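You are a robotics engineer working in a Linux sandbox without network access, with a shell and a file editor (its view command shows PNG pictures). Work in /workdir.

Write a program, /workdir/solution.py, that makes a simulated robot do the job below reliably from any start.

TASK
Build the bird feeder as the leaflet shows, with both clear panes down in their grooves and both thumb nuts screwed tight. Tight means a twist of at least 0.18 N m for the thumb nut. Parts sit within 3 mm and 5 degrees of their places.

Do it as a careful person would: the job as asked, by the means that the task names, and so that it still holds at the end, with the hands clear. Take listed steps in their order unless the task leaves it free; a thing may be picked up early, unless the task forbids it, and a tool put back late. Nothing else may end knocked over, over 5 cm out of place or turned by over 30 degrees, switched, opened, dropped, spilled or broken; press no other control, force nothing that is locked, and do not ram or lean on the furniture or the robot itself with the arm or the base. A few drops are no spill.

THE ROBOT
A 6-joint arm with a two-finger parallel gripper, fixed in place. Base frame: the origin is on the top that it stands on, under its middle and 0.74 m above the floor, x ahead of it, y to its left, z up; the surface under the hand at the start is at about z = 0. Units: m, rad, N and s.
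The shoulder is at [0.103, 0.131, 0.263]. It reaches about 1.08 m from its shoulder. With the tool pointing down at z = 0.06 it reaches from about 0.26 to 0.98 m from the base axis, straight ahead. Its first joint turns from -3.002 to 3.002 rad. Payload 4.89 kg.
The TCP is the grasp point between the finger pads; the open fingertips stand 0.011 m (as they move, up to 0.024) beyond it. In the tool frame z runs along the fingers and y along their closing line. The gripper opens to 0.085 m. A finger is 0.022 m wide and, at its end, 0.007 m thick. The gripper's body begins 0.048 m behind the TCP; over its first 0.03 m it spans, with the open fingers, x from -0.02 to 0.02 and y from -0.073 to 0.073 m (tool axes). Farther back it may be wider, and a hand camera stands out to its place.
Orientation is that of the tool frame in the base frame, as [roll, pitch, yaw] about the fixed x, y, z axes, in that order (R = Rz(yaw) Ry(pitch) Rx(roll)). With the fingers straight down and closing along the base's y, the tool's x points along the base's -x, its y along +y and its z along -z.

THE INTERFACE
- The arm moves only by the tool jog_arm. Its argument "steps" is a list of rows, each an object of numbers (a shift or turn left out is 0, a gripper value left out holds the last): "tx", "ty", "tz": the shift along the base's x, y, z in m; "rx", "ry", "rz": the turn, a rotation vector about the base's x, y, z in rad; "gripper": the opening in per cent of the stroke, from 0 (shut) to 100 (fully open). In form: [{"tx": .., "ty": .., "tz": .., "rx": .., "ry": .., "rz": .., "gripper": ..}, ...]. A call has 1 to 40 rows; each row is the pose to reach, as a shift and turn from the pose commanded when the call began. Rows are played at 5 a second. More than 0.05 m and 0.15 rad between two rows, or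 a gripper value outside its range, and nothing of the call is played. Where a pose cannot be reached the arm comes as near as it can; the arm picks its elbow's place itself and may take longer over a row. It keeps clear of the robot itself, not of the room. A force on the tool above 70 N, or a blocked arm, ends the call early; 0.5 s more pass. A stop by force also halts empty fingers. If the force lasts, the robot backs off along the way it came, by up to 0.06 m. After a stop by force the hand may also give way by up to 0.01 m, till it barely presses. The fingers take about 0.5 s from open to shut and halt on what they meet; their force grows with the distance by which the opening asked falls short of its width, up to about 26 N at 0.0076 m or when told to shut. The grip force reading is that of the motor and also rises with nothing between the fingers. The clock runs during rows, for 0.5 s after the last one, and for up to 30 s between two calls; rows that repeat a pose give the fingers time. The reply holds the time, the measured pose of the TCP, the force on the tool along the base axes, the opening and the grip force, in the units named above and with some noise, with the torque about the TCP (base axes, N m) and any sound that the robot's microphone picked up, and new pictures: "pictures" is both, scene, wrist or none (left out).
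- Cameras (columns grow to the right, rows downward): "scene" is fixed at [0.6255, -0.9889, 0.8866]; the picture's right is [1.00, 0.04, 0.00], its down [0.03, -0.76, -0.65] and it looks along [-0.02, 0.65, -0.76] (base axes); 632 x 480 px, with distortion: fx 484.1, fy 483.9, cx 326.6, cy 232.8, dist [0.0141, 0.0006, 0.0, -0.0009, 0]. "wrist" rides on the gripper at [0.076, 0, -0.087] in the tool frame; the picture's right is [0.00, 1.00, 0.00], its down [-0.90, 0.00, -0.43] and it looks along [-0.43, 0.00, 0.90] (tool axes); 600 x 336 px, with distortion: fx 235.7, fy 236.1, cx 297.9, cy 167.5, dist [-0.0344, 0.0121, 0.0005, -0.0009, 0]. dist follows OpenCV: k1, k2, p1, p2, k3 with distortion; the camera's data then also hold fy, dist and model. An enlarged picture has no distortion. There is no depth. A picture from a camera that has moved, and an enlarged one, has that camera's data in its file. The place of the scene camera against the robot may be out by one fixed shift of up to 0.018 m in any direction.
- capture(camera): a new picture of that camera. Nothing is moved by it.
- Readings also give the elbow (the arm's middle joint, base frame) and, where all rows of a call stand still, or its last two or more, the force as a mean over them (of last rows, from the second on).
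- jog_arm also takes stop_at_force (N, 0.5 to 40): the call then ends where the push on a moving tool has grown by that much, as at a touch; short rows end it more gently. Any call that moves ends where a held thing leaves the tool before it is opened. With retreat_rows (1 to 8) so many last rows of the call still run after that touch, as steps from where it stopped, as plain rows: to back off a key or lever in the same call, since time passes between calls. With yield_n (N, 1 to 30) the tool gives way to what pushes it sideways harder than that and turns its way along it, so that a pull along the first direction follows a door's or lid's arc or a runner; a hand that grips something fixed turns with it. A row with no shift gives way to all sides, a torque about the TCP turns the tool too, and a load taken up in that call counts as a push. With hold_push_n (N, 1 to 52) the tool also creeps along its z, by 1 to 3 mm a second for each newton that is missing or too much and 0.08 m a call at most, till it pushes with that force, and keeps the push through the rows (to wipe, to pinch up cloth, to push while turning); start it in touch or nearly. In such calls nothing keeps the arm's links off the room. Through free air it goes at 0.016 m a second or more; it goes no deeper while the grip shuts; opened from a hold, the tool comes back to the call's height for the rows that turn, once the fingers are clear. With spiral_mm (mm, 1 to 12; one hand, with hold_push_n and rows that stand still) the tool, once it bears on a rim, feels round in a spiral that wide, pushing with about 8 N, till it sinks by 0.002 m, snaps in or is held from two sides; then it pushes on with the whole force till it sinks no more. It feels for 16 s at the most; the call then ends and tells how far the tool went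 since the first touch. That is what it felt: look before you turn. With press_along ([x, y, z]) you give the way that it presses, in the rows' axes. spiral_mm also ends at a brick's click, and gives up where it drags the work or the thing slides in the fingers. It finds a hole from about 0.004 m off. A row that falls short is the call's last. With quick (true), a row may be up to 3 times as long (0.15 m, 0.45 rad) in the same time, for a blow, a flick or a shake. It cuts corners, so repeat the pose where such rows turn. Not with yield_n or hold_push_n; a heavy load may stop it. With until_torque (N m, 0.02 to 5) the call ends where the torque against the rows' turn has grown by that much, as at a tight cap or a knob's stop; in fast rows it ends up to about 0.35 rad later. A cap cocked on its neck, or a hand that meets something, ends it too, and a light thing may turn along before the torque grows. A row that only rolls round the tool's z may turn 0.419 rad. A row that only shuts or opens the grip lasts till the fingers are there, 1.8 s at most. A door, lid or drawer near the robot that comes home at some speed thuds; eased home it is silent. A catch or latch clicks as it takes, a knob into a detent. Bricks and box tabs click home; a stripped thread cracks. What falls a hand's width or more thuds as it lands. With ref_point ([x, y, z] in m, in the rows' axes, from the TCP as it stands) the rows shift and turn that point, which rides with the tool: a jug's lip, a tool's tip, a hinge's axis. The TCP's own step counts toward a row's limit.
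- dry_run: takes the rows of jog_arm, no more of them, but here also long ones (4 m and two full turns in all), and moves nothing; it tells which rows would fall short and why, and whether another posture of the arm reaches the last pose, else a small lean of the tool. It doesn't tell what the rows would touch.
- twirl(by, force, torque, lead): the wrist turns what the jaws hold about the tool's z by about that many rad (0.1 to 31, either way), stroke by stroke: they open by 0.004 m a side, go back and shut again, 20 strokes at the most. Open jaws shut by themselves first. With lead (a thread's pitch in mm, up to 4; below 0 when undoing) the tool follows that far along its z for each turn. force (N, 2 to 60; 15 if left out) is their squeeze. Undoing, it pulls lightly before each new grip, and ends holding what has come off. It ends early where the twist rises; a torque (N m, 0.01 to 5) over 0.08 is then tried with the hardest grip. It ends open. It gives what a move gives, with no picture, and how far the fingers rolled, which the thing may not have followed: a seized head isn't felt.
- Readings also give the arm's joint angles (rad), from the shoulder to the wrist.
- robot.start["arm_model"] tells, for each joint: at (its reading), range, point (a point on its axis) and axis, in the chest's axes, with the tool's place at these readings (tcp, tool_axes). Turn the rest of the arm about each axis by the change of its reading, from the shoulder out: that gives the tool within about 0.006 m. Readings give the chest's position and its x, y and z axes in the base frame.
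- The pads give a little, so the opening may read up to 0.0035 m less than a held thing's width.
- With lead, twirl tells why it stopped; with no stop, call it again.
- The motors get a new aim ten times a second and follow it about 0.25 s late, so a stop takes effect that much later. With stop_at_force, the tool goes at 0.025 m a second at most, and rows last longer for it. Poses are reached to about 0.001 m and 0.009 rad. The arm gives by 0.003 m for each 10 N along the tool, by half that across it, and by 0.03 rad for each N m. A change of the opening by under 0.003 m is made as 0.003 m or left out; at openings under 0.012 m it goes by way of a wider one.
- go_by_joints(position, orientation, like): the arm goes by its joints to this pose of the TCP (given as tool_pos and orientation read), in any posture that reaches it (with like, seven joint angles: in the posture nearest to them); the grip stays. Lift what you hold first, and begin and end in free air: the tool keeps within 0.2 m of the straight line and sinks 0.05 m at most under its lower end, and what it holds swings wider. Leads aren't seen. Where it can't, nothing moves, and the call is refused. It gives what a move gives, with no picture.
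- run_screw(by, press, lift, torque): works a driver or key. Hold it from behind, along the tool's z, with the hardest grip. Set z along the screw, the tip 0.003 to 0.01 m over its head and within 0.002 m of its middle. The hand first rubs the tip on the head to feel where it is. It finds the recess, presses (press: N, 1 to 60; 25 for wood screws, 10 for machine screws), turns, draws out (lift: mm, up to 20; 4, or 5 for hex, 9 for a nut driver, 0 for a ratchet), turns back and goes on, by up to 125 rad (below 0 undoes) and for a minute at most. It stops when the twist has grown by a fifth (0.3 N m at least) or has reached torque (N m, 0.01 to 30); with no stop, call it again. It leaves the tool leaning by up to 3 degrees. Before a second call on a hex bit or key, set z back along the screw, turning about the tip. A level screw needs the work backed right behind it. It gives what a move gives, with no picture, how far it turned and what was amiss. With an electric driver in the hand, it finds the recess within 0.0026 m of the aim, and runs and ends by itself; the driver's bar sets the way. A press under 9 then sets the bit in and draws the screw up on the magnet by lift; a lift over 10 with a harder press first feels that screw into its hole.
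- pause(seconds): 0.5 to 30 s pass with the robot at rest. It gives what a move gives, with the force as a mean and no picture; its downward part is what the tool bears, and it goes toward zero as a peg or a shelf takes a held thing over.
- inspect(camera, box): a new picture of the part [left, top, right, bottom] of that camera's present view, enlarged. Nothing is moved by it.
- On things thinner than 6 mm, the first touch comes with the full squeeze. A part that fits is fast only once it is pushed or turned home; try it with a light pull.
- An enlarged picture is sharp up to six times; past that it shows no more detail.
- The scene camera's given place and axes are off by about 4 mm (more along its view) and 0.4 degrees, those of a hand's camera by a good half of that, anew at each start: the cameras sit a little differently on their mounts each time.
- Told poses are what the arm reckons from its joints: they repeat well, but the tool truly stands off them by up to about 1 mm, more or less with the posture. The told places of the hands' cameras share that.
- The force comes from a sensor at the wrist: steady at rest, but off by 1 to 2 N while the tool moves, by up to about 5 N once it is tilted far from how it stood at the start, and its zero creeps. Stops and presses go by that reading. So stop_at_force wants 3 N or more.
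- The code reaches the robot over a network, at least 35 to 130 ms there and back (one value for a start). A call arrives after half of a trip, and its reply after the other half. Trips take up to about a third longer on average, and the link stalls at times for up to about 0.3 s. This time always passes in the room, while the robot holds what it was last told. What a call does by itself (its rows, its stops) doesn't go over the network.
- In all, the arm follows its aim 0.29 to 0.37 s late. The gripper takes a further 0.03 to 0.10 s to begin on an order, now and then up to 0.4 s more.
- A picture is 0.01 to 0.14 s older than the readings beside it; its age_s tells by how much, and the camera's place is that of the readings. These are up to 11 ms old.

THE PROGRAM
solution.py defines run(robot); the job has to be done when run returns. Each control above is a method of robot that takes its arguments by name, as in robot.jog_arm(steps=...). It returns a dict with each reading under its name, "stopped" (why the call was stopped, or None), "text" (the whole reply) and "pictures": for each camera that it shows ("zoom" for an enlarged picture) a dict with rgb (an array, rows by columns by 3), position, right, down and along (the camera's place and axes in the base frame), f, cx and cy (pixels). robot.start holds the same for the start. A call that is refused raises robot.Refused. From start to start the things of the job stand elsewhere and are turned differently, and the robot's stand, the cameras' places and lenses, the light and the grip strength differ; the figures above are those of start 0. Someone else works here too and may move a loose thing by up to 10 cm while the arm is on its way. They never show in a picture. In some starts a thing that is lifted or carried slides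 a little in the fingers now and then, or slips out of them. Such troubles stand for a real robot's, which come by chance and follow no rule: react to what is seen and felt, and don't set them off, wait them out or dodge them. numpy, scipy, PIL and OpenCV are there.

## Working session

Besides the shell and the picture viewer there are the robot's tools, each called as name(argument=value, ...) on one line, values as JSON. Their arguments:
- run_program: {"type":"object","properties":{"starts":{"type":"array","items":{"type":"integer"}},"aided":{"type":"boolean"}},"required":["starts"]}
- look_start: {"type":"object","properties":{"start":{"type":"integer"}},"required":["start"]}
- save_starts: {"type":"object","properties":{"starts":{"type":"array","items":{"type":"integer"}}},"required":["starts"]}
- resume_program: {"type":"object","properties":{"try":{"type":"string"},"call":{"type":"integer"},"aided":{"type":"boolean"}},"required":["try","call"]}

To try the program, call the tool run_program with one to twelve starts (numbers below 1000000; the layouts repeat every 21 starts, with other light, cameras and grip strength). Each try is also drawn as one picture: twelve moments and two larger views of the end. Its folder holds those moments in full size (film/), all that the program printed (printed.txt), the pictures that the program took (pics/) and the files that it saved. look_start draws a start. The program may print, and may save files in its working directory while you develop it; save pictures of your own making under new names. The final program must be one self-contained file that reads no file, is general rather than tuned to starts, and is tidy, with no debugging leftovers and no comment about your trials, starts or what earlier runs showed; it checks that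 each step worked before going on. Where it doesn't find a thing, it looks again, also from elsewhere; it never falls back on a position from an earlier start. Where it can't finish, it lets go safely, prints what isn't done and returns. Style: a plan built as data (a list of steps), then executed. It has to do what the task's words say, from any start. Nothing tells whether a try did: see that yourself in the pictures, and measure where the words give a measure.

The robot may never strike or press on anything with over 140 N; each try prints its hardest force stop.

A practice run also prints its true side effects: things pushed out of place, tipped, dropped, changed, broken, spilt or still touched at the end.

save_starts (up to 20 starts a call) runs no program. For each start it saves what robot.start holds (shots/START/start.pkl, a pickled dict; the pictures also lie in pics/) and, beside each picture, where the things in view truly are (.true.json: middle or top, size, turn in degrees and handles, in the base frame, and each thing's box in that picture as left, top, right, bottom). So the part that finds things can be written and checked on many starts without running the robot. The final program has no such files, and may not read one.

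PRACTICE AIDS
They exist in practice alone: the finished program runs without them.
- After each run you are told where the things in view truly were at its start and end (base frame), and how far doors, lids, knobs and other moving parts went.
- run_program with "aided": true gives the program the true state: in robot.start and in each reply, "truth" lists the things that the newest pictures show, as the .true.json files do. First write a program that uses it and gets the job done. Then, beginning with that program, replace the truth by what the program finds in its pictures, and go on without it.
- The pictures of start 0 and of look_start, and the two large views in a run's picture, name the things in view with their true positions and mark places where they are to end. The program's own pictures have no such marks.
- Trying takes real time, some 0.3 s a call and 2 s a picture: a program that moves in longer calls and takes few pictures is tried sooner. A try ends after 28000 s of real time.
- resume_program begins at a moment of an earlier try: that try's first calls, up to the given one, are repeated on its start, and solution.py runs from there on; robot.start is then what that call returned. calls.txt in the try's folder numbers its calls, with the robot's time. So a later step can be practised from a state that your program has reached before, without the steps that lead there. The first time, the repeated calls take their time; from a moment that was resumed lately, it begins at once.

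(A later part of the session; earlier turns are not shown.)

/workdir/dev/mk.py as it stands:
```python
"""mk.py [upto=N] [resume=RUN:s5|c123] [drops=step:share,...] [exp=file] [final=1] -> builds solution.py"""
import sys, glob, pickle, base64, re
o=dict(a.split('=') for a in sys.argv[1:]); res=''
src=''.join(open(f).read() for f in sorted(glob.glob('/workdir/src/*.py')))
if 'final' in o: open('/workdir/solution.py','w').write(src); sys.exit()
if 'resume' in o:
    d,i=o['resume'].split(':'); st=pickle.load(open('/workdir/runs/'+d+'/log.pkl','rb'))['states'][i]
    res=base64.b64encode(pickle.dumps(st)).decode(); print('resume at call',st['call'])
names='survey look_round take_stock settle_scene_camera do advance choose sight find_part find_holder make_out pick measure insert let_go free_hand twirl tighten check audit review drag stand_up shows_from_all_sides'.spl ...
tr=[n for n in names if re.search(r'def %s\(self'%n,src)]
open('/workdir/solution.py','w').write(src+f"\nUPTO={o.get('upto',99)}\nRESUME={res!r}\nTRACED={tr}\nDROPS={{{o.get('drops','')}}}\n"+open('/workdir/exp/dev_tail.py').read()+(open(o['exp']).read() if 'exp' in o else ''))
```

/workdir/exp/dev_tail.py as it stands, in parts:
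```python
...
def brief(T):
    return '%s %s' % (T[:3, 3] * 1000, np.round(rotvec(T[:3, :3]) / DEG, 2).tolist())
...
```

run_program(starts=[63,65,66,67,68,69,70,71,72,73,74,75], aided=true)

```text
start 63: the program ran to its end; ended at 779 s after 469 calls; force stops 1, the hardest at 70 N; side effects: none; picture: runs/029_start63/film.png
truly, at the start (base frame, m): feeder floor middle [0.557, -0.267, 0.085], turned -54.0 degrees; gable middle [0.384, 0.002, 0.061], turned -115.0 degrees; hopper pane middle [0.347, -0.079, 0.044], turned -25.0 degrees; perch middle [0.462, -0.499, 0.02], turned -38.0 degrees; suet peg middle [0.632, -0.506, 0.045], turned -65.0 degrees; suet roll middle [0.598, -0.653, 0.023], turned 9.0 degrees; water dish middle [0.291, -0.147, 0.017], turned -50.0 degrees; sealing washer middle [0.356, -0.333, 0.005], turned 8.0 degrees; gable middle [0.408, 0.053, 0.061], turned -115.0 degrees; hopper pane middle [0.364, -0.043, 0.044], turned -25.0 degrees; perch middle [0.49, -0.465, 0.02], turned -38.0 degrees; suet peg middle [0.676, -0.485, 0.045], turned -65.0 degrees; suet roll middle [0.664, -0.606, 0.023], turned 123.0 degrees; water dish middle [0.198, -0.281, 0.017], turned 56.0 degrees; sealing washer middle [0.48, -0.596, 0.005], turned -84.0 degrees; seed wedge middle [0.281, -0.256, 0.013], turned -50.0 degrees
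truly, at the end (base frame, m): feeder floor middle [0.557, -0.267, 0.085], turned -54.0 degrees; gable middle [0.384, 0.002, 0.061], turned -115.0 degrees; hopper pane middle [0.347, -0.079, 0.044], turned -25.0 degrees; perch middle [0.462, -0.499, 0.02], turned -38.0 degrees; suet peg middle [0.632, -0.506, 0.045], turned -65.0 degrees; suet roll middle [0.598, -0.653, 0.023], turned 9.0 degrees; water dish middle [0.291, -0.147, 0.017], turned -50.0 degrees; sealing washer middle [0.35, -0.331, 0.005], turned 12.0 degrees; gable middle [0.408, 0.053, 0.061], turned -115.0 degrees; hopper pane middle [0.364, -0.043, 0.044], turned -25.0 degrees; perch middle [0.49, -0.465, 0.02], turned -38.0 degrees; suet peg middle [0.676, -0.485, 0.045], turned -65.0 degrees; suet roll middle [0.664, -0.606, 0.023], turned 123.0 degrees; water dish middle [0.198, -0.281, 0.017], turned 56.0 degrees; sealing washer middle [0.48, -0.596, 0.005], turned -84.0 degrees; seed wedge middle [0.399, -0.371, 0.011], turned -64.0 degrees
drops {0: 0.74, 1: 0.15, 2: 0.54, 10: 0.34}
Trouble with the seed wedge: the seed wedge left the fingers
Stopped: the seed wedge can't be put in its place
left [0, 1, 2, 3, 4, 5, 6, 7, 8, 9, 10, 11, 12, 13, 14, 15, 16, 17] t=779

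start 65: the program ran to its end; ended at 1474 s after 743 calls; force stops 0; side effects: none; picture: runs/029_start65/film.png
truly, at the start (base frame, m): feeder floor middle [0.536, -0.296, 0.085], turned -42.0 degrees; gable middle [0.315, -0.086, 0.061], turned -104.0 degrees; hopper pane middle [0.293, -0.172, 0.044], turned -14.0 degrees; perch middle [0.393, -0.437, 0.02], turned -54.0 degrees; suet peg middle [0.494, -0.539, 0.045], turned -54.0 degrees; suet roll middle [0.663, -0.505, 0.023], turned -41.0 degrees; water dish middle [0.276, -0.404, 0.017], turned 43.0 degrees; sealing washer middle [0.658, -0.591, 0.005], turned -106.0 degrees; gable middle [0.329, -0.031, 0.061], turned -104.0 degrees; hopper pane middle [0.303, -0.133, 0.044], turned -14.0 degrees; perch middle [0.429, -0.411, 0.02], turned -54.0 degrees; suet peg middle [0.533, -0.51, 0.045], turned -54.0 degrees; suet roll middle [0.606, -0.675, 0.023], turned 12.0 degrees; water dish middle [0.188, -0.196, 0.017], turned 109.0 degrees; sealing washer middle [0.731, -0.25, 0.005], turned 178.0 degrees; seed wedge middle [0.296, -0.332, 0.013], turned -51.0 degrees
truly, at the end (base frame, m): feeder floor middle [0.535, -0.295, 0.085], turned -42.0 degrees; gable middle [0.588, -0.341, 0.073], turned 138.0 degrees; perch middle [0.479, -0.359, 0.036], turned -42.0 degrees; suet peg middle [0.41, -0.243, 0.046], turned -47.0 degrees; suet roll middle [0.661, -0.347, 0.041], turned -33.0 degrees; water dish middle [0.601, -0.414, 0.023], turned 81.0 degrees; sealing washer middle [0.483, -0.248, 0.152], turned -100.0 degrees; gable middle [0.483, -0.249, 0.073], turned -42.0 degrees; perch middle [0.591, -0.232, 0.036], turned -42.0 degrees; suet peg middle [0.661,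 -0.346, 0.046], turned -38.0 degrees; suet roll middle [0.41, -0.244, 0.041], turned 8.0 degrees; water dish middle [0.469, -0.176, 0.023], turned 166.0 degrees; sealing washer middle [0.587, -0.341, 0.152], turned 172.0 degrees; feeder roof middle [0.536, -0.295, 0.119], turned 138.0 degrees; thumb nut middle [0.483, -0.248, 0.165], turned 24.0 degrees; thumb nut middle [0.587, -0.341, 0.165], turned -69.0 degrees
drops {0: 0.18, 10: 0.11, 11: 0.24, 13: 0.1}
Trouble with the seed wedge: the seed wedge left the fingers
Trouble with the gable: the gable left the fingers
Trouble with the pane: the pane left the fingers
Trouble with the pane: the fingers shut to 8 mm instead of on the pane
Trouble with the roof: the roof left the fingers
left [] t=1474

start 66: the program ran to its end; ended at 1011 s after 666 calls; force stops 0; side effects: none; picture: runs/029_start66/film.png
truly, at the start (base frame, m): feeder floor middle [0.565, -0.273, 0.085], turned -40.0 degrees; gable middle [0.385, -0.077, 0.061], turned -143.0 degrees; hopper pane middle [0.314, -0.13, 0.044], turned -53.0 degrees; perch middle [0.405, -0.459, 0.02], turned -37.0 degrees; suet peg middle [0.482, -0.547, 0.045], turned -48.0 degrees; suet roll middle [0.848, -0.667, 0.023], turned 37.0 degrees; water dish middle [0.269, -0.199, 0.017], turned -16.0 degrees; sealing washer middle [0.772, -0.595, 0.005], turned 8.0 degrees; gable middle [0.431, -0.043, 0.061], turned -143.0 degrees; hopper pane middle [0.346, -0.106, 0.044], turned -53.0 degrees; perch middle [0.431, -0.423, 0.02], turned -37.0 degrees; suet peg middle [0.518, -0.515, 0.045], turned -48.0 degrees; suet roll middle [0.72, -0.704, 0.023], turned 177.0 degrees; water dish middle [0.294, 0.005, 0.017], turned -50.0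 degrees; sealing washer middle [0.593, -0.535, 0.005], turned 120.0 degrees; seed wedge middle [0.328, -0.278, 0.013], turned -34.0 degrees
truly, at the end (base frame, m): feeder floor middle [0.565, -0.273, 0.085], turned -40.0 degrees; gable middle [0.368, -0.103, 0.065], turned -143.0 degrees; hopper pane middle [0.313, -0.131, 0.044], turned -53.0 degrees; perch middle [0.512, -0.338, 0.036], turned -40.0 degrees; suet peg middle [0.438, -0.226, 0.046], turned -44.0 degrees; suet roll middle [0.439, -0.226, 0.041], turned -161.0 degrees; water dish middle [0.636, -0.389, 0.023], turned 26.0 degrees; sealing washer middle [0.772, -0.595, 0.005], turned 8.0 degrees; gable middle [0.431, -0.043, 0.061], turned -143.0 degrees; hopper pane middle [0.343, -0.108, 0.044], turned -53.0 degrees; perch middle [0.62, -0.208, 0.036], turned -40.0 degrees; suet peg middle [0.693, -0.32, 0.046], turned -22.0 degrees; suet roll middle [0.693, -0.319, 0.041], turned -169.0 degrees; water dish middle [0.496, -0.157, 0.023], turned -25.0 degrees; sealing washer middle [0.593, -0.535, 0.005], turned 120.0 degrees; seed wedge middle [0.566, -0.272, 0.031], turned -40.0 degrees
drops {0: 0.14, 2: 0.19, 8: 0.19, 9: 0.1}
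Trouble with the seed wedge: the seed wedge left the fingers
Trouble with the perch: the perch left the fingers
Trouble with the suet roll: the suet roll left the fingers
Trouble with the gable: the gable left the fingers
Stopped: the gable can't be put in its place
left [9, 10, 11, 12, 13, 14, 15, 16, 17] t=1011

start 67: the program ran to its end; ended at 1559 s after 838 calls; force stops 0; side effects: none; picture: runs/029_start67/film.png
truly, at the start (base frame, m): feeder floor middle [0.526, -0.285, 0.085], turned -49.0 degrees; gable middle [0.355, -0.056, 0.061], turned -141.0 degrees; hopper pane middle [0.286, -0.112, 0.044], turned -51.0 degrees; perch middle [0.376, -0.441, 0.02], turned -56.0 degrees; suet peg middle [0.481, -0.543, 0.045], turned -36.0 degrees; suet roll middle [0.719, -0.659, 0.023], turned -116.0 degrees; water dish middle [0.238, -0.32, 0.017], turned 139.0 degrees; sealing washer middle [0.657, -0.475, 0.005], turned -14.0 degrees; gable middle [0.399, -0.019, 0.061], turned -141.0 degrees; hopper pane middle [0.317, -0.087, 0.044], turned -51.0 degrees; perch middle [0.412, -0.417, 0.02], turned -56.0 degrees; suet peg middle [0.509, -0.504, 0.045], turned -36.0 degrees; suet roll middle [0.629, -0.691, 0.023], turned -43.0 degrees; water dish middle [0.189, -0.152, 0.017], turned -32.0 degrees; sealing washer middle [0.639, -0.561, 0.005], turned 46.0 degrees; seed wedge middle [0.3, -0.287, 0.013], turned -46.0 degrees
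truly, at the end (base frame, m): feeder floor middle [0.526, -0.285, 0.085], turned -49.0 degrees; gable middle [0.571, -0.338, 0.073], turned 130.0 degrees; hopper pane middle [0.285, -0.113, 0.044], turned -50.0 degrees; perch middle [0.462, -0.341, 0.036], turned -49.0 degrees; suet peg middle [0.409, -0.218, 0.046], turned -30.0 degrees; suet roll middle [0.409, -0.218, 0.041], turned 48.0 degrees; water dish middle [0.576, -0.411, 0.023], turned 133.0 degrees; sealing washer middle [0.657, -0.475, 0.005], turned -14.0 degrees; gable middle [0.48, -0.233, 0.073], turned -49.0 degrees; hopper pane middle [0.317, -0.086, 0.071], turned 40.0 degrees; perch middle [0.591, -0.231, 0.036], turned -49.0 degrees; suet peg middle [0.643, -0.353, 0.046], turned -29.0 degrees; suet roll middle [0.643, -0.352, 0.041], turned -38.0 degrees; water dish middle [0.477, -0.16, 0.023], turned 35.0 degrees; sealing washer middle [0.639, -0.561, 0.005], turned 46.0 degrees; seed wedge middle [0.525, -0.286, 0.031], turned 131.0 degrees
drops {1: 0.28, 3: 0.39, 8: 0.66, 11: 0.54}
Trouble with the perch: the perch left the fingers
Trouble with the water dish: the water dish left the fingers
Trouble with the suet roll: the suet roll left the fingers
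Trouble with the pane: the pane left the fingers
Trouble with the pane: the arm stopped: it fell short of its aim
Trouble with the pane: the arm stopped: it fell short of its aim
Stopped: the pane can't be put in its place
left [11, 12, 13, 14, 15, 16, 17] t=1559

start 68: the program ran to its end; ended at 1656 s after 778 calls; force stops 0; side effects: none; picture: runs/029_start68/film.png
truly, at the start (base frame, m): feeder floor middle [0.268, 0.533, 0.085], turned 56.0 degrees; gable middle [0.069, 0.337, 0.061], turned -38.0 degrees; hopper pane middle [0.138, 0.282, 0.044], turned 52.0 degrees; perch middle [0.483, 0.404, 0.02], turned 47.0 degrees; suet peg middle [0.578, 0.504, 0.045], turned 39.0 degrees; suet roll middle [0.704, 0.769, 0.023], turned 143.0 degrees; water dish middle [0.239, 0.21, 0.017], turned -11.0 degrees; sealing washer middle [0.518, 0.614, 0.005], turned 57.0 degrees; gable middle [0.024, 0.372, 0.061], turned -38.0 degrees; hopper pane middle [0.107, 0.306, 0.044], turned 52.0 degrees; perch middle [0.451, 0.434, 0.02], turned 47.0 degrees; suet peg middle [0.548, 0.542, 0.045], turned 39.0 degrees; suet roll middle [0.684, 0.628, 0.023], turned 101.0 degrees; water dish middle [0.332, 0.243, 0.017], turned 176.0 degrees; sealing washer middle [0.74, 0.693, 0.005], turned 122.0 degrees; seed wedge middle [0.301, 0.325, 0.013], turned 45.0 degrees
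truly, at the end (base frame, m): feeder floor middle [0.266, 0.531, 0.085], turned 56.0 degrees; gable middle [0.306, 0.59, 0.073], turned -125.0 degrees; hopper pane middle [0.295, 0.511, 0.068], turned 56.0 degrees; perch middle [0.337, 0.484, 0.036], turned 56.0 degrees; suet peg middle [0.232, 0.4, 0.046], turned 60.0 degrees; suet roll middle [0.233, 0.4, 0.041], turned -114.0 degrees; water dish middle [0.158, 0.451, 0.023], turned 139.0 degrees; sealing washer middle [0.305, 0.59, 0.152], turned 65.0 degrees; gable middle [0.227, 0.473, 0.073], turned 56.0 degrees; perch middle [0.196, 0.579, 0.036], turned 56.0 degrees; suet peg middle [0.301, 0.663, 0.046], turned 62.0 degrees; suet roll middle [0.301, 0.662, 0.041], turned 118.0 degrees; water dish middle [0.376, 0.612, 0.023], turned -148.0 degrees; sealing washer middle [0.226, 0.474, 0.152], turned 129.0 degrees; seed wedge middle [0.266, 0.532, 0.031], turned 56.0 degrees; feeder roof middle [0.267, 0.532, 0.119], turned -124.0 degrees
drops {4: 0.3, 5: 0.35, 11: 0.29, 16: 0.48}
Trouble with the water dish: the water dish left the fingers
Trouble with the suet peg: the suet peg left the fingers
Trouble with the pane: the pane left the fingers
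Trouble with the pane: the pane sits askew in the fingers
Trouble with the thumb nut: the thumb nut left the fingers
left [] t=1656

start 69: the program ran to its end; ended at 1185 s after 663 calls; force stops 0; side effects: none; picture: runs/029_start69/film.png
truly, at the start (base frame, m): feeder floor middle [0.508, -0.302, 0.085], turned -31.0 degrees; gable middle [0.355, -0.089, 0.061], turned -140.0 degrees; hopper pane middle [0.287, -0.147, 0.044], turned -50.0 degrees; perch middle [0.394, -0.505, 0.02], turned -59.0 degrees; suet peg middle [0.465, -0.61, 0.045], turned -57.0 degrees; suet roll middle [0.565, -0.632, 0.023], turned -163.0 degrees; water dish middle [0.223, -0.418, 0.017], turned 7.0 degrees; sealing washer middle [0.523, -0.677, 0.005], turned -128.0 degrees; gable middle [0.398, -0.052, 0.061], turned -140.0 degrees; hopper pane middle [0.318, -0.121, 0.044], turned -50.0 degrees; perch middle [0.432, -0.483, 0.02], turned -59.0 degrees; suet peg middle [0.505, -0.584, 0.045], turned -57.0 degrees; suet roll middle [0.724, -0.797, 0.023], turned 13.0 degrees; water dish middle [0.225, -0.189, 0.017], turned 118.0 degrees; sealing washer middle [0.598, -0.688, 0.005], turned 152.0 degrees; seed wedge middle [0.306, -0.381, 0.013], turned -56.0 degrees
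truly, at the end (base frame, m): feeder floor middle [0.508, -0.302, 0.085], turned -31.0 degrees; gable middle [0.56, -0.172, 0.028], turned -121.0 degrees; hopper pane middle [0.287, -0.147, 0.044], turned -50.0 degrees; perch middle [0.464, -0.374, 0.036], turned -31.0 degrees; suet peg middle [0.375, -0.273, 0.046], turned -3.0 degrees; suet roll middle [0.641, -0.33, 0.041], turned -150.0 degrees; water dish middle [0.422, -0.197, 0.023], turned 50.0 degrees; sealing washer middle [0.523, -0.677, 0.005], turned -128.0 degrees; gable middle [0.398, -0.052, 0.061], turned -140.0 degrees; hopper pane middle [0.318, -0.121, 0.044], turned -50.0 degrees; perch middle [0.551, -0.229, 0.036], turned -31.0 degrees; suet peg middle [0.641, -0.33, 0.046], turned -47.0 degrees; suet roll middle [0.376, -0.274, 0.041], turned 78.0 degrees; water dish middle [0.594, -0.408, 0.023], turned 129.0 degrees; sealing washer middle [0.598, -0.688, 0.005], turned 152.0 degrees; seed wedge middle [0.507, -0.302, 0.031], turned -32.0 degrees
drops {2: 0.11, 6: 0.36, 9: 0.83, 13: 0.19}
Trouble with the seed wedge: the seed wedge left the fingers
Trouble with the perch: the perch left the fingers
Trouble with the suet peg: the suet peg left the fingers
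Trouble with the gable: the gable left the fingers
Trouble with the gable: no grip reaches the gable
Trouble with the gable: no grip reaches the gable
Trouble with the gable: no grip reaches the gable
Trouble with the gable: no grip reaches the gable
Trouble with the gable: no grip reaches the gable
Stopped: the gable can't be put in its place
left [9, 10, 11, 12, 13, 14, 15, 16, 17] t=1184

start 70: the program ran to its end; ended at 1444 s after 738 calls; force stops 1, the hardest at 70 N; side effects: none; picture: runs/029_start70/film.png
truly, at the start (base frame, m): feeder floor middle [0.519, -0.328, 0.085], turned -42.0 degrees; gable middle [0.351, -0.044, 0.061], turned -127.0 degrees; hopper pane middle [0.297, -0.115, 0.044], turned -37.0 degrees; perch middle [0.375, -0.49, 0.02], turned -31.0 degrees; suet peg middle [0.447, -0.584, 0.045], turned -55.0 degrees; suet roll middle [0.541, -0.665, 0.023], turned 5.0 degrees; water dish middle [0.16, -0.329, 0.017], turned 178.0 degrees; sealing washer middle [0.616, -0.773, 0.005], turned -12.0 degrees; gable middle [0.385, 0.001, 0.061], turned -127.0 degrees; hopper pane middle [0.321, -0.083, 0.044], turned -37.0 degrees; perch middle [0.397, -0.452, 0.02], turned -31.0 degrees; suet peg middle [0.486, -0.557, 0.045], turned -55.0 degrees; suet roll middle [0.668, -0.73, 0.023], turned 53.0 degrees; water dish middle [0.253, -0.201, 0.017], turned -27.0 degrees; sealing washer middle [0.67, -0.469, 0.005], turned -88.0 degrees; seed wedge middle [0.288, -0.309, 0.013], turned -54.0 degrees
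truly, at the end (base frame, m): feeder floor middle [0.517, -0.326, 0.085], turned -42.0 degrees; gable middle [0.569, -0.374, 0.073], turned 138.0 degrees; perch middle [0.46, -0.389, 0.036], turned -42.0 degrees; suet peg middle [0.393, -0.272, 0.046], turned -51.0 degrees; suet roll middle [0.642, -0.379, 0.041], turned 22.0 degrees; water dish middle [0.454, -0.207, 0.023], turned -133.0 degrees; sealing washer middle [0.466, -0.279, 0.152], turned 41.0 degrees; gable middle [0.466, -0.279, 0.073], turned -43.0 degrees; hopper pane middle [0.494, -0.354, 0.068], turned -42.0 degrees; perch middle [0.575, -0.264, 0.036], turned -42.0 degrees; suet peg middle [0.642, -0.379, 0.046], turned -32.0 degrees; suet roll middle [0.393, -0.273, 0.041], turned -144.0 degrees; water dish middle [0.582, -0.445, 0.023], turned 28.0 degrees; sealing washer middle [0.569, -0.373, 0.152], turned -84.0 degrees; seed wedge middle [0.518, -0.326, 0.031], turned 138.0 degrees; feeder roof middle [0.518, -0.326, 0.119], turned -43.0 degrees
drops {0: 0.63, 1: 0.27, 3: 0.8, 15: 0.63}
Trouble with the seed wedge: the seed wedge left the fingers
Trouble with the seed wedge: no grip reaches the seed wedge
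Trouble with the seed wedge: the fingers shut to 35 mm instead of on the seed wedge
Trouble with the perch: the perch left the fingers
Trouble with the water dish: the water dish left the fingers
Trouble with the washer: the washer left the fingers
left [] t=1444

start 71: the program ran to its end; ended at 1297 s after 766 calls; force stops 0; side effects: none; picture: runs/029_start71/film.png
truly, at the start (base frame, m): feeder floor middle [0.527, -0.312, 0.085], turned -45.0 degrees; gable middle [0.343, -0.101, 0.061], turned -159.0 degrees; hopper pane middle [0.26, -0.132, 0.044], turned -69.0 degrees; perch middle [0.392, -0.456, 0.02], turned -49.0 degrees; suet peg middle [0.48, -0.562, 0.045], turned -35.0 degrees; suet roll middle [0.626, -0.698, 0.023], turned -26.0 degrees; water dish middle [0.279, -0.427, 0.017], turned -146.0 degrees; sealing washer middle [0.432, -0.62, 0.005], turned -36.0 degrees; gable middle [0.396, -0.081, 0.061], turned -159.0 degrees; hopper pane middle [0.297, -0.118, 0.044], turned -69.0 degrees; perch middle [0.426, -0.427, 0.02], turned -49.0 degrees; suet peg middle [0.508, -0.523, 0.045], turned -35.0 degrees; suet roll middle [0.791, -0.703, 0.023], turned 89.0 degrees; water dish middle [0.171, -0.28, 0.017], turned -63.0 degrees; sealing washer middle [0.75, -0.417, 0.005], turned 134.0 degrees; seed wedge middle [0.265, -0.256, 0.013], turned -38.0 degrees
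truly, at the end (base frame, m): feeder floor middle [0.527, -0.312, 0.085], turned -45.0 degrees; gable middle [0.343, -0.101, 0.061], turned -159.0 degrees; hopper pane middle [0.26, -0.132, 0.044], turned -69.0 degrees; perch middle [0.467, -0.372, 0.036], turned -45.0 degrees; suet peg middle [0.405, -0.253, 0.046], turned -30.0 degrees; suet roll middle [0.65, -0.371, 0.041], turned -13.0 degrees; water dish middle [0.586, -0.434, 0.023], turned -115.0 degrees; sealing washer middle [0.432, -0.62, 0.005], turned -36.0 degrees; gable middle [0.481, -0.082, 0.018], turned 108.0 degrees; hopper pane middle [0.297, -0.118, 0.044], turned -69.0 degrees; perch middle [0.588, -0.252, 0.036], turned -45.0 degrees; suet peg middle [0.65, -0.371, 0.046], turned -35.0 degrees; suet roll middle [0.406, -0.253, 0.041], turned -100.0 degrees; water dish middle [0.469, -0.19, 0.023], turned -15.0 degrees; sealing washer middle [0.75, -0.417, 0.005], turned 134.0 degrees; seed wedge middle [0.528, -0.311, 0.031], turned 135.0 degrees
drops {1: 0.56, 5: 0.27, 8: 0.6, 9: 0.2}
Trouble with the perch: the perch left the fingers
Trouble with the perch: the perch doesn't go into its place
Trouble with the suet peg: the suet peg left the fingers
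Trouble with the suet roll: the suet roll left the fingers
Trouble with the gable: the gable left the fingers
Trouble with the gable: no grip reaches the gable
Trouble with the gable: no grip reaches the gable
Trouble with the gable: no grip reaches the gable
Trouble with the gable: no grip reaches the gable
Trouble with the gable: no grip reaches the gable
Trouble with the gable: no grip reaches the gable
Trouble with the gable: no grip reaches the gable
Trouble with the gable: no grip reaches the gable
Trouble with the gable: no grip reaches the gable
Stopped: the gable can't be put in its place
left [9, 10, 11, 12, 13, 14, 15, 16, 17] t=1297

start 72: the program ran to its end; ended at 1209 s after 713 calls; force stops 0; side effects: none; picture: runs/029_start72/film.png
truly, at the start (base frame, m): feeder floor middle [0.573, -0.311, 0.085], turned -39.0 degrees; gable middle [0.35, -0.056, 0.061], turned -106.0 degrees; hopper pane middle [0.325, -0.141, 0.044], turned -16.0 degrees; perch middle [0.453, -0.478, 0.02], turned -46.0 degrees; suet peg middle [0.535, -0.564, 0.045], turned -46.0 degrees; suet roll middle [0.713, -0.772, 0.023], turned -162.0 degrees; water dish middle [0.276, -0.368, 0.017], turned 85.0 degrees; sealing washer middle [0.373, -0.481, 0.005], turned 149.0 degrees; gable middle [0.366, -0.002, 0.061], turned -106.0 degrees; hopper pane middle [0.336, -0.103, 0.044], turned -16.0 degrees; perch middle [0.484, -0.448, 0.02], turned -46.0 degrees; suet peg middle [0.57, -0.53, 0.045], turned -46.0 degrees; suet roll middle [0.86, -0.668, 0.023], turned -106.0 degrees; water dish middle [0.243, -0.209, 0.017], turned 40.0 degrees; sealing washer middle [0.726, -0.452, 0.005], turned -127.0 degrees; seed wedge middle [0.379,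 -0.352, 0.013], turned -57.0 degrees
truly, at the end (base frame, m): feeder floor middle [0.572, -0.311, 0.085], turned -39.0 degrees; gable middle [0.489, -0.034, 0.009], turned -109.0 degrees; hopper pane middle [0.325, -0.141, 0.044], turned -16.0 degrees; perch middle [0.519, -0.377, 0.036], turned -39.0 degrees; suet peg middle [0.445, -0.265, 0.046], turned -45.0 degrees; suet roll middle [0.445, -0.265, 0.041], turned -152.0 degrees; water dish middle [0.643, -0.427, 0.023], turned 123.0 degrees; sealing washer middle [0.373, -0.481, 0.005], turned 149.0 degrees; gable middle [0.366, -0.002, 0.061], turned -106.0 degrees; hopper pane middle [0.336, -0.103, 0.044], turned -16.0 degrees; perch middle [0.626, -0.245, 0.036], turned -39.0 degrees; suet peg middle [0.7, -0.358, 0.046], turned 163.0 degrees; suet roll middle [0.7, -0.359, 0.041], turned -166.0 degrees; water dish middle [0.503, -0.195, 0.023], turned 49.0 degrees; sealing washer middle [0.726, -0.452, 0.005], turned -127.0 degrees; seed wedge middle [0.573, -0.311, 0.031], turned -39.0 degrees
drops {0: 0.22, 5: 0.19, 9: 0.64, 13: 0.11}
Trouble with the seed wedge: the seed wedge left the fingers
Trouble with the suet peg: the suet peg left the fingers
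Trouble with the gable: the gable left the fingers
Trouble with the gable: no grip reaches the gable
Trouble with the gable: no grip reaches the gable
Trouble with the gable: no grip reaches the gable
Stopped: the gable can't be put in its place
left [9, 10, 11, 12, 13, 14, 15, 16, 17] t=1209

start 73: the program ran to its end; ended at 1378 s after 819 calls; force stops 6, the hardest at 70 N; side effects: none; picture: runs/029_start73/film.png
truly, at the start (base frame, m): feeder floor middle [0.552, -0.271, 0.085], turned -47.0 degrees; gable middle [0.351, -0.098, 0.061], turned -127.0 degrees; hopper pane middle [0.298, -0.169, 0.044], turned -37.0 degrees; perch middle [0.389, -0.431, 0.02], turned -57.0 degrees; suet peg middle [0.477, -0.56, 0.045], turned -52.0 degrees; suet roll middle [0.667, -0.546, 0.023], turned -82.0 degrees; water dish middle [0.331, 0.079, 0.017], turned -149.0 degrees; sealing washer middle [0.78, -0.692, 0.005], turned 106.0 degrees; gable middle [0.385, -0.052, 0.061], turned -127.0 degrees; hopper pane middle [0.322, -0.137, 0.044], turned -37.0 degrees; perch middle [0.426, -0.407, 0.02], turned -57.0 degrees; suet peg middle [0.514, -0.53, 0.045], turned -52.0 degrees; suet roll middle [0.568, -0.624, 0.023], turned -158.0 degrees; water dish middle [0.184, -0.187, 0.017], turned -7.0 degrees; sealing washer middle [0.714, -0.648, 0.005], turned 19.0 degrees; seed wedge middle [0.285, -0.273, 0.013], turned -36.0 degrees
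truly, at the end (base frame, m): feeder floor middle [0.552, -0.27, 0.085], turned -47.0 degrees; gable middle [0.286, -0.295, 0.009], turned 152.0 degrees; hopper pane middle [0.297, -0.169, 0.044], turned -37.0 degrees; perch middle [0.49, -0.328, 0.036], turned -48.0 degrees; suet peg middle [0.433, -0.206, 0.046], turned -30.0 degrees; suet roll middle [0.672, -0.334, 0.041], turned -74.0 degrees; water dish middle [0.498, -0.146, 0.023], turned 171.0 degrees; sealing washer middle [0.78, -0.692, 0.005], turned 106.0 degrees; gable middle [0.386, -0.051, 0.061], turned -127.0 degrees; hopper pane middle [0.321, -0.137, 0.044], turned -37.0 degrees; perch middle [0.615, -0.213, 0.036], turned -47.0 degrees; suet peg middle [0.672, -0.334, 0.046], turned 78.0 degrees; suet roll middle [0.433, -0.206, 0.041], turned -146.0 degrees; water dish middle [0.606, -0.395, 0.023], turned -22.0 degrees; sealing washer middle [0.714, -0.648, 0.005], turned 19.0 degrees; seed wedge middle [0.552, -0.27, 0.031], turned 133.0 degrees
drops {5: 0.18, 9: 0.55, 11: 0.19, 17: 0.52}
Trouble with the suet peg: the suet peg left the fingers
Trouble with the gable: the gable left the fingers
Stopped: the gable can't be put in its place
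left [9, 10, 11, 12, 13, 14, 15, 16, 17] t=1378

start 74: the program ran to its end; ended at 1819 s after 880 calls; force stops 0; side effects: none; picture: runs/029_start74/film.png
truly, at the start (base frame, m): feeder floor middle [0.576, -0.26, 0.085], turned -45.0 degrees; gable middle [0.405, -0.055, 0.061], turned -148.0 degrees; hopper pane middle [0.33, -0.102, 0.044], turned -58.0 degrees; perch middle [0.408, -0.449, 0.02], turned -41.0 degrees; suet peg middle [0.513, -0.505, 0.045], turned -55.0 degrees; suet roll middle [0.648, -0.586, 0.023], turned 117.0 degrees; water dish middle [0.213, -0.235, 0.017], turned -136.0 degrees; sealing washer middle [0.691, -0.754, 0.005], turned 139.0 degrees; gable middle [0.453, -0.025, 0.061], turned -148.0 degrees; hopper pane middle [0.364, -0.081, 0.044], turned -58.0 degrees; perch middle [0.437, -0.416, 0.02], turned -41.0 degrees; suet peg middle [0.553, -0.478, 0.045], turned -55.0 degrees; suet roll middle [0.722, -0.67, 0.023], turned -147.0 degrees; water dish middle [0.253, -0.172, 0.017], turned -31.0 degrees; sealing washer middle [0.573, -0.666, 0.005], turned -90.0 degrees; seed wedge middle [0.292, -0.32, 0.013], turned -3.0 degrees
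truly, at the end (base frame, m): feeder floor middle [0.574, -0.257, 0.085], turned -45.0 degrees; gable middle [0.524, -0.208, 0.073], turned -44.0 degrees; hopper pane middle [0.55, -0.283, 0.068], turned -44.0 degrees; perch middle [0.515, -0.318, 0.036], turned -44.0 degrees; suet peg middle [0.451, -0.199, 0.046], turned -38.0 degrees; suet roll middle [0.697, -0.315, 0.041], turned 128.0 degrees; water dish middle [0.515, -0.135, 0.023], turned -108.0 degrees; sealing washer middle [0.525, -0.208, 0.152], turned 151.0 degrees; gable middle [0.624, -0.306, 0.073], turned 135.0 degrees; perch middle [0.634, -0.197, 0.036], turned -45.0 degrees; suet peg middle [0.697, -0.315, 0.046], turned -49.0 degrees; suet roll middle [0.452, -0.2, 0.041], turned -144.0 degrees; water dish middle [0.635, -0.38, 0.023], turned -9.0 degrees; sealing washer middle [0.625, -0.306, 0.152], turned -76.0 degrees; seed wedge middle [0.574, -0.257, 0.031], turned -45.0 degrees; feeder roof middle [0.575, -0.258, 0.119], turned 135.0 degrees
drops {9: 0.18, 10: 0.11, 11: 0.21, 13: 0.62}
Trouble with the gable: the gable left the fingers
Trouble with the gable: the gable left the fingers
Trouble with the pane: the pane left the fingers
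Trouble with the pane: the pane left the fingers
Trouble with the roof: the roof left the fingers
left [] t=1819

start 75: the program ran to its end; ended at 1367 s after 674 calls; force stops 0; side effects: none; picture: runs/029_start75/film.png
truly, at the start (base frame, m): feeder floor middle [0.62, 0.001, 0.085], turned -12.0 degrees; gable middle [0.364, 0.022, 0.061], turned -103.0 degrees; hopper pane middle [0.343, -0.065, 0.044], turned -13.0 degrees; perch middle [0.617, -0.213, 0.02], turned 6.0 degrees; suet peg middle [0.749, -0.218, 0.045], turned -7.0 degrees; suet roll middle [1.072, -0.193, 0.023], turned -119.0 degrees; water dish middle [0.452, -0.255, 0.017], turned -168.0 degrees; sealing washer middle [0.629, -0.271, 0.005], turned -110.0 degrees; gable middle [0.377, 0.077, 0.061], turned -103.0 degrees; hopper pane middle [0.352, -0.026, 0.044], turned -13.0 degrees; perch middle [0.613, -0.169, 0.02], turned 6.0 degrees; suet peg middle [0.754, -0.17, 0.045], turned -7.0 degrees; suet roll middle [0.823, -0.241, 0.023], turned -116.0 degrees; water dish middle [0.17, -0.072, 0.017], turned 37.0 degrees; sealing washer middle [0.873, -0.144, 0.005], turned 166.0 degrees; seed wedge middle [0.454, -0.172, 0.013], turned 7.0 degrees
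truly, at the end (base frame, m): feeder floor middle [0.619, 0.001, 0.085], turned -12.0 degrees; perch middle [0.602, -0.082, 0.036], turned -12.0 degrees; suet peg middle [0.485, -0.016, 0.046], turned -8.0 degrees; suet roll middle [0.484, -0.016, 0.041], turned -6.0 degrees; water dish middle [0.736, -0.068, 0.023], turned -135.0 degrees; sealing washer middle [0.688, -0.013, 0.152], turned -84.0 degrees; gable middle [0.688, -0.013, 0.073], turned 168.0 degrees; perch middle [0.636, 0.085, 0.036], turned -12.0 degrees; suet peg middle [0.754, 0.019, 0.046], turned 36.0 degrees; suet roll middle [0.754, 0.019, 0.041], turned -107.0 degrees; water dish middle [0.504, 0.072, 0.023], turned 87.0 degrees; sealing washer middle [0.551, 0.016, 0.152], turned 175.0 degrees; feeder roof middle [0.619, 0.002, 0.119], turned 168.0 degrees; thumb nut middle [0.551, 0.016, 0.165], turned -116.0 degrees; thumb nut middle [0.688, -0.013, 0.165], turned -100.0 degrees; leaflet middle [0.623, 0.264, 0.133], turned 0.0 degrees
drops {0: 0.77, 1: 0.71, 5: 0.2, 13: 0.2}
Trouble with the seed wedge: the seed wedge left the fingers
Trouble with the perch: the perch left the fingers
Trouble with the suet peg: the suet peg left the fingers
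Trouble with the suet roll: the suet roll left the fingers
Trouble with the roof: the roof left the fingers
left [] t=1367
```

```bash
cd /workdir; cat > dev/brief.sh <<'E'
#!/bin/bash
# brief.sh RUN step [n]: decisions in a step
awk -v s="STEP $2 " 'index($0,"STEP ")==1{on=(index($0,s)==1)} on' runs/$1/trace.txt | grep -E '^ (< |! |\* |> (advance|drag|stand_up|pick|insert|tighten))|STOP' | grep -v make_out | cut -c1-${4:-170} | head -${3:-40}
E
chmod +x dev/brief.sh; echo 63; dev/brief.sh 029_start63 0 30; echo 66; dev/brief.sh 029_start66 9 26; echo 67; dev/brief.sh 029_start67 11 40
```

```text
63
 > advance seed wedge seed wedge c28
 < choose cost 1.3 pinch (22, 0, 7.5) lean 0 open 56 berth feeder floor
 > pick seed wedge  
 * dev drop
 ! advance: the seed wedge left the fingers
 > advance seed wedge seed wedge c41
 < found [ 394.4 -372.1   21.3] [84.67, 130.81, 41.25] 
 > advance seed wedge seed wedge c65
 > drag seed wedge 
   #73 jog_arm n=22 stop_a=4 d=[ -0.   0. -30.] t=134 at [ 401.5 -369.8   53.6] F=[-0.2 -0.2  0.4] tq=[0.01, -0.04, 0.01] gap=0.0 g=0 STOP stops so far: 1, the hardest at
 > advance seed wedge seed wedge c76
 > drag seed wedge 
 < sight gone seed wedge
 < found [ 392.1 -372.9   21.3] [83.88, 131.49, 41.46] 
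 > advance seed wedge seed wedge c95
 > drag seed wedge 
   #103 jog_arm n=22 stop_a=4 d=[  0.   0. -30.] t=183 at [ 398.8 -370.4   53.2] F=[-0.3 -0.8  0.4] tq=[0.06, -0.05, 0.04] gap=0.0 g=19 STOP stops so far: 1, the hardest 
 > advance seed wedge seed wedge c106
 > drag seed wedge 
 < sight gone seed wedge
 < found [ 392.3 -372.9   21.3] [83.94, 131.45, 41.44] 
 > advance seed wedge seed wedge c125
 > drag seed wedge 
   #133 jog_arm n=22 stop_a=4 d=[ -0.   -0.  -30.1] t=232 at [ 399.5 -369.3   50.2] F=[ 0.2 -0.5  0.9] tq=[0.01, -0.04, 0.02] gap=0.0 g=20 STOP stops so far: 1, the harde
 > advance seed wedge seed wedge c136
 > drag seed wedge 
 < sight gone seed wedge
 < found [ 394.  -373.4   21.3] [83.85, 131.52, 41.47] 
 > advance seed wedge seed wedge c155
 > drag seed wedge 
66
 > advance gable gable c371
 < choose cost 0.4 pinch (0, 0, 98) lean 0 open 34 berth feeder floor
 > pick gable  
 * dev drop
 ! advance: the gable left the fingers
 > advance gable gable c384
 < found [385.3 -77.3 115.7] [173.83, -45.01, 0.88] gable stand
 > advance gable gable c420
 < choose cost 9.2 pinch (38, 0, 14) lean 59 open 34 berth table
 < sight gone gable stand
 < found [372.7 -86.2   0. ] [-0.0, 0.0, 126.91] 
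 > advance gable gable c429
 < choose cost 9.2 pinch (38, 0, 14) lean 59 open 34 berth table
 < sight gone gable stand
 < found [372.3 -86.5   0. ] [0.0, 0.0, 126.96] 
 > advance gable gable c438
 < choose cost 9.2 pinch (38, 0, 14) lean 59 open 34 berth table
 < sight gone gable stand
 < found [372.7 -86.2   0. ] [-0.0, 0.0, 126.96] 
 > advance gable gable c447
 < choose cost 9.2 pinch (38, 0, 14) lean 59 open 34 berth table
 < sight gone gable stand
 < found [372.4 -85.9   0. ] [-0.0, 0.0, 126.88] 
 > advance gable gable c456
 < choose cost 9.2 pinch (38, 0, 14) lean 59 open 34 berth table
 < sight gone gable stand
67
 > advance pane pane c391
 < choose cost 1.7 pinch (0, 0, 66) lean 7 open 19 berth feeder floor
 > pick pane  
 * dev drop
 ! advance: the pane left the fingers
 > advance pane pane c404
 < found [474.2 -89.6  30.9] [-66.9, -101.71, 119.53] 
 > advance pane pane c428
 < choose cost 7.1 pinch (0, 0, 38) lean 18 open 85 berth gable stand
 > pick pane  
 > insert  
   #444 jog_arm n=19 stop_a=6 d=[  0.    0.  -31.5] t=748 at [323.8 -80.7  81.9] F=[-0.3  1.4  0.1] tq=[-0.13, -0.08, 0.15] gap=75.9 g=38 STOP stopped in row 19 (touch)
 > advance pane pane c446
 < choose cost 9.5 pinch (0, 0, 38) lean 67 open 85 berth table
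 < sight gone gable stand
 < found [347.1 -61.    0. ] [0.0, 0.0, 129.83] 
 > advance pane pane c456
 < choose cost 9.5 pinch (0, 0, 38) lean 67 open 85 berth table
 < sight gone gable stand
 < found [346.9 -60.5   0. ] [-0.0, 0.0, 129.96] 
 > advance pane pane c465
 < choose cost 9.5 pinch (0, 0, 38) lean 67 open 85 berth table
 < sight gone gable stand
 < found [349.7 -64.9   0. ] [-0.0, -0.0, 130.12] 
 > advance pane pane c474
 < choose cost 9.5 pinch (0, 0, 38) lean 67 open 85 berth table
 < sight gone gable stand
 < found [347.  -61.2   0. ] [-0.0, -0.0, 130.03] 
 > advance pane pane c483
 < choose cost 9.5 pinch (0, 0, 38) lean 67 open 85 berth table
 < sight gone gable stand
 < found [342.  -65.2   0. ] [0.0, 0.0, 129.63] 
 > advance pane pane c492
 < choose cost 9.5 pinch (0, 0, 38) lean 67 open 85 berth table
 < sight gone gable stand
 < found [347.1 -61.    0. ] [0.0, 0.0, 129.61] 
 > advance pane pane c501
 < choose cost 9.5 pinch (0, 0, 38) lean 67 open 85 berth table
 < sight gone gable stand
 < found [347.2 -60.8   0. ] [-0.0, -0.0, 130.01] 
```

```bash
cd /workdir; cat src/20_kit.py; cat dev/v.py
```

```text
# ---------------------------------------------------------------- the kit

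def floor_shape():
    s = Shape("brown", 4).box((-160, 160), (-100, 100), (0, 18), edges=False)
    for k in (1, -1):
        s.line((-148, 100 * k, 18), (148, 100 * k, 18)).line((160 * k, -88, 18), (160 * k, 88, 18))
        s.cylinder((70 * k, 0), 3.9, 18, 168, rims=(1,), painted=False)
        s.cylinder((25 * k, 0), 3, 18, 24, rims=(1,), flanks=False, painted=False)
        s.box((54.7 * k, 60.5 * k), (-45, 45), (18, 24), painted=False)
        s.box((79.5 * k, 85.4 * k), (-45, 45), (18, 24), painted=False)
        s.ring((128 * k, 45 * k, 18), 6.1).ring((128 * k, -45 * k, 18), 21.1)
        for j in (1, -1):
            for x, y, top in (((60.3, 82), (72.8, 78.3), 41.7), ((60.3, 82), (91.5, 97.6), 41.7),
                              ((76, 82), (78.3, 91.5), 41.7), ((60.3, 76), (78.3, 91.5), 30)):
                s.box(np.multiply(x, k), np.multiply(y, j), (18, top), painted=False)
    return s


def leaflet_shape():
    """The leaning sheet with its printed grid, and the room behind it."""
    s = Shape(spacing=10)
    rise = np.array([0, math.sin(30 * DEG), math.cos(30 * DEG)])
    s.prism([(0.5, 0), (190, 0), (154, 266)], -213, 213, ALONG_X, edges=False, painted=False)
    lines = [((-213, v), (213, v)) for v in (0, 7, 96, 186, 274, 307)]
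    lines += [((u, 0), (u, 307)) for u in (-213, 213)] + [((u, 7), (u, 274)) for u in (-205, -123, 41, 205)]
    lines += [((u, 96), (u, 274)) for u in (-41, 123)]
    for ends in lines:
        s.line(*[(u, 0, 0) + rise * v for u, v in ends])
    return s


def gable_shape():
    """The grooves are in the face toward +y."""
    s = Shape("wood").prism([(-50, 0), (50, 0), (50, 85), (14, 110), (-14, 110), (-50, 85)], -9, 9, ALONG_Y)
    for k in (1, -1):
        near, far = (33.8 * k, 96.3), (38.2 * k, 93.2)
        s.path((near[0], 9, 20), *[(x, y, z) for (x, z), y in ((near, 9), (near, 4), (far, 4), (far, 9))],
               (far[0], 9, 20))
    return s.ring((0, 0, 110), 4.4)


def roof_shape():
    s = Shape("green").box((-95, 95), (-14, 14), (38.3, 58))
    s.prism([(14, 38.3), (68, 0), (70.2, 7.2), (14, 45.5)], -95, 95, ALONG_X, edges=False)
    s.prism([(-68, 0), (-14, 38.3), (-14, 45.5), (-70.2, 7.2)], -95, 95, ALONG_X, edges=False)
    for k in (1, -1):
        s.path((95, 14 * k, 45.5), (95, 70.2 * k, 7.2), (-95, 70.2 * k, 7.2), (-95, 14 * k, 45.5), (95, 14 * k, 45.5))
        s.ring((70 * k, 0, 58), 4.4)
    return s


def perch_rack_shape():
    s = Shape("wood").box((-55, 55), (-40, 40), (0, 4))
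    for x in ((-55, -45), (45, 55)):
        for y in ((-40, -28.3), (-15.7, 15.7), (28.3, 40)):
            s.box(x, y, (4, 21.3))
    return s


def peg_block_shape():
    return Shape("wood").box((-45, 45), (-20, 20), (0, 25)).ring((24, 0, 25), 7.3).ring((-24, 0, 25), 7.3)


def stand_shape():
    s = Shape("wood").box((-45, 45), (-95, 95), (0, 6))
    for slot, half in ((-72, 9.8), (-15, 9.8), (35, 2.3), (75, 2.3)):
        for k in (1, -1):
            s.box((-45, 45), (slot + k * half, slot + k * (half + 6.8)), (6, 26), painted=False)
    return s


def round_shapes():
    perch, peg = Shape("wood").turned(6, 150, 1.2, rims=()), Shape("red", 2).turned(6, 80, 1.2)
    dish = Shape("blue").cylinder((0, 0), 24.8, 17, 33.7).cylinder((0, 0), 20.6, 0, 17, rims=(0,))
    roll, washer = Shape("wood", 1.5).turned(23.1, 45, 2), Shape("black", 1.5).turned(11, 9, 0.15)
    nut = Shape("brass", 1.5).cylinder((0, 0), 13.5, 5.8, 15.2, rims=(0,)).cylinder((0, 0), 8, 0, 6, painted=False)
    rings = ((perch, 4.8, (0, 150)), (peg, 4.9, (0, 80)), (dish, 21.6, (33.7,)), (roll, 7.6, (1.9, 43.1)),
             (washer, 4.45, (0.6, 8.4)), (nut, 12.65, (16,)), (nut, 4.8, (0, 16)))
    for shape, radius, heights in rings:
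        for height in heights:
            shape.ring((0, 0, height), radius)
    return perch, dish, peg, roll, washer, nut


@dataclass
class Pinch:
    """Where the fingers may close on a part, in mm."""
    point: tuple
    width: float
    depth: float                # how far the fingertips may go beyond the point
    axis: tuple = (0, 1, 0)


@dataclass(eq=False)
class Kind:
    """A sort of thing. Its origin is under its middle when its z is up."""
    name: str
    shape: Shape
    turns: int = 2              # it looks the same at this many turns about z; 0 if it is round
    pinches: tuple = ()         # the best first
    lies: tuple = ((0, 0),)     # roll and pitch at which it can rest, the usual one first
    flips: bool = False         # it looks the same upside down
    propped: int = 0            # so many of its lies need its holder
    holds: tuple = ()           # (kind, pose) of what a holder comes with

    @cached_property
    def rests(self):
        """For each of its lies, its pose on the table with its middle over the origin."""
        turns = Rotation.from_euler("xy", self.lies, degrees=True).as_matrix()
        return [pose([*-(R @ self.shape.middle)[:2], -np.min(self.shape.skin @ R[2])], R) for R in turns]

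    @cached_property
    def likes(self):
        """The turns after which it looks the same."""
        turns = [flat(yaw=yaw) for yaw in np.linspace(0, 2 * math.pi, self.turns or 24, endpoint=False)]
        over = pose(2 * self.shape.middle, rot((math.pi, 0, 0)))
        return np.array(turns + [T @ over for T in turns] * self.flips)

    def nearest(self, T, like):
        """Of the poses in which it looks as at T, the one turned nearest to `like`."""
        T = min(T @ self.likes, key=lambda U: apart(U, like)[1])
        return T if self.turns else T @ flat(yaw=yaw_of(inverse(T) @ like))


def along_z(width, depth, *heights):
    return tuple(Pinch((0, 0, height), width, depth) for height in heights)


UPRIGHT, LYING, ON_ITS_SIDE, UPSIDE_DOWN = (0, 0), (0, 90), (90, 0), (180, 0)
ROUND = dict(zip(("perch", "dish", "peg", "roll", "washer", "nut"), round_shapes()))

WEDGE = Kind("seed wedge", Shape("wood").prism([(-20, 0), (20, 0), (20, 12), (0, 26), (-20, 12)], -45, 45, ALONG_X), 2,
             (Pinch((22, 0, 7.5), 40, 4), Pinch((0, 0, 7.5), 40, 4), Pinch((20, 0, 13), 26, 6, UP)),
             (UPRIGHT, LYING, ON_ITS_SIDE, (145, 0)))
PERCH = Kind("perch", ROUND["perch"], 0, along_z(12, 8, 75, 45, 20), (LYING,), True)
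DISH = Kind("water dish", ROUND["dish"], 0, along_z(50, 8, 26, 21) + along_z(41, 4, 7), (UPRIGHT, LYING, UPSIDE_DOWN))
PEG = Kind("suet peg", ROUND["peg"], 0, along_z(12, 10, 68, 45), (UPRIGHT, LYING), True, 1)
ROLL = Kind("suet roll", ROUND["roll"], 0, along_z(46, 11, 30), (UPRIGHT, LYING), True)
GABLE = Kind("gable", gable_shape(), 1,
             (Pinch((0, 0, 98), 18, 10), *(Pinch((k * x, 0, z), 18, 10) for x, z in ((38, 76), (38, 40), (38, 14))
                                           for k in (1, -1)), Pinch((0, 0, 12), 18, 10)),
             (UPRIGHT, LYING, (0, -90), ON_ITS_SIDE, (-90, 0)))
PANE = Kind("pane", Shape("glass").box((-65, 65), (-1.5, 1.5), (0, 76)), 2,
            (Pinch((0, 0, 66), 3, 10), Pinch((45, 0, 62), 3, 10), Pinch((53, 0, 38), 3, 10),
             Pinch((0, 0, 38), 76, 1.2, UP), Pinch((30, 0, 38), 76, 1.2, UP)), (UPRIGHT, LYING, ON_ITS_SIDE), True, 2)
ROOF = Kind("roof", roof_shape(), 2, (Pinch((0, 0, 52), 28, 5), Pinch((35, 0, 52), 28, 5)))
WASHER = Kind("washer", ROUND["washer"], 0, along_z(22, 5, 6.5), (UPRIGHT, LYING), True)
NUT = Kind("thumb nut", ROUND["nut"], 0, along_z(27, 5, 11, 8), (UPRIGHT, LYING, UPSIDE_DOWN))

FLOOR = Kind("feeder floor", floor_shape())
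LEAFLET = Kind("leaflet", leaflet_shape(), 1)
PEG_BLOCK = Kind("peg block", peg_block_shape(), holds=tuple((PEG, flat(x * MM, 0, 5 * MM)) for x in (24, -24)))
PERCH_RACK = Kind("perch rack", perch_rack_shape(),
                  holds=tuple((PERCH, flat(0, y * MM, 14 * MM) @ PERCH.rests[0]) for y in (22, -22)))
STAND = Kind("gable stand", stand_shape(), 1, holds=tuple(
    (kind, flat(0, y * MM, 6 * MM)) for kind, y in ((GABLE, -72), (GABLE, -15), (PANE, 35), (PANE, 75))))
"""v.py RUN i,j,k [names|-|all] [cols] [width] -> dev/o.png"""
import sys; exec(open('/workdir/dev/lib.py').read())
R=Run(sys.argv[1]); names=sys.argv[3] if len(sys.argv)>3 else 'all'
names=None if names=='all' else names.split(',')
sheet([R.show(int(i),names) for i in sys.argv[2].split(',')],int(sys.argv[4]) if len(sys.argv)>4 else 2,w=int(sys.argv[5]) if len(sys.argv)>5 else 600)
```

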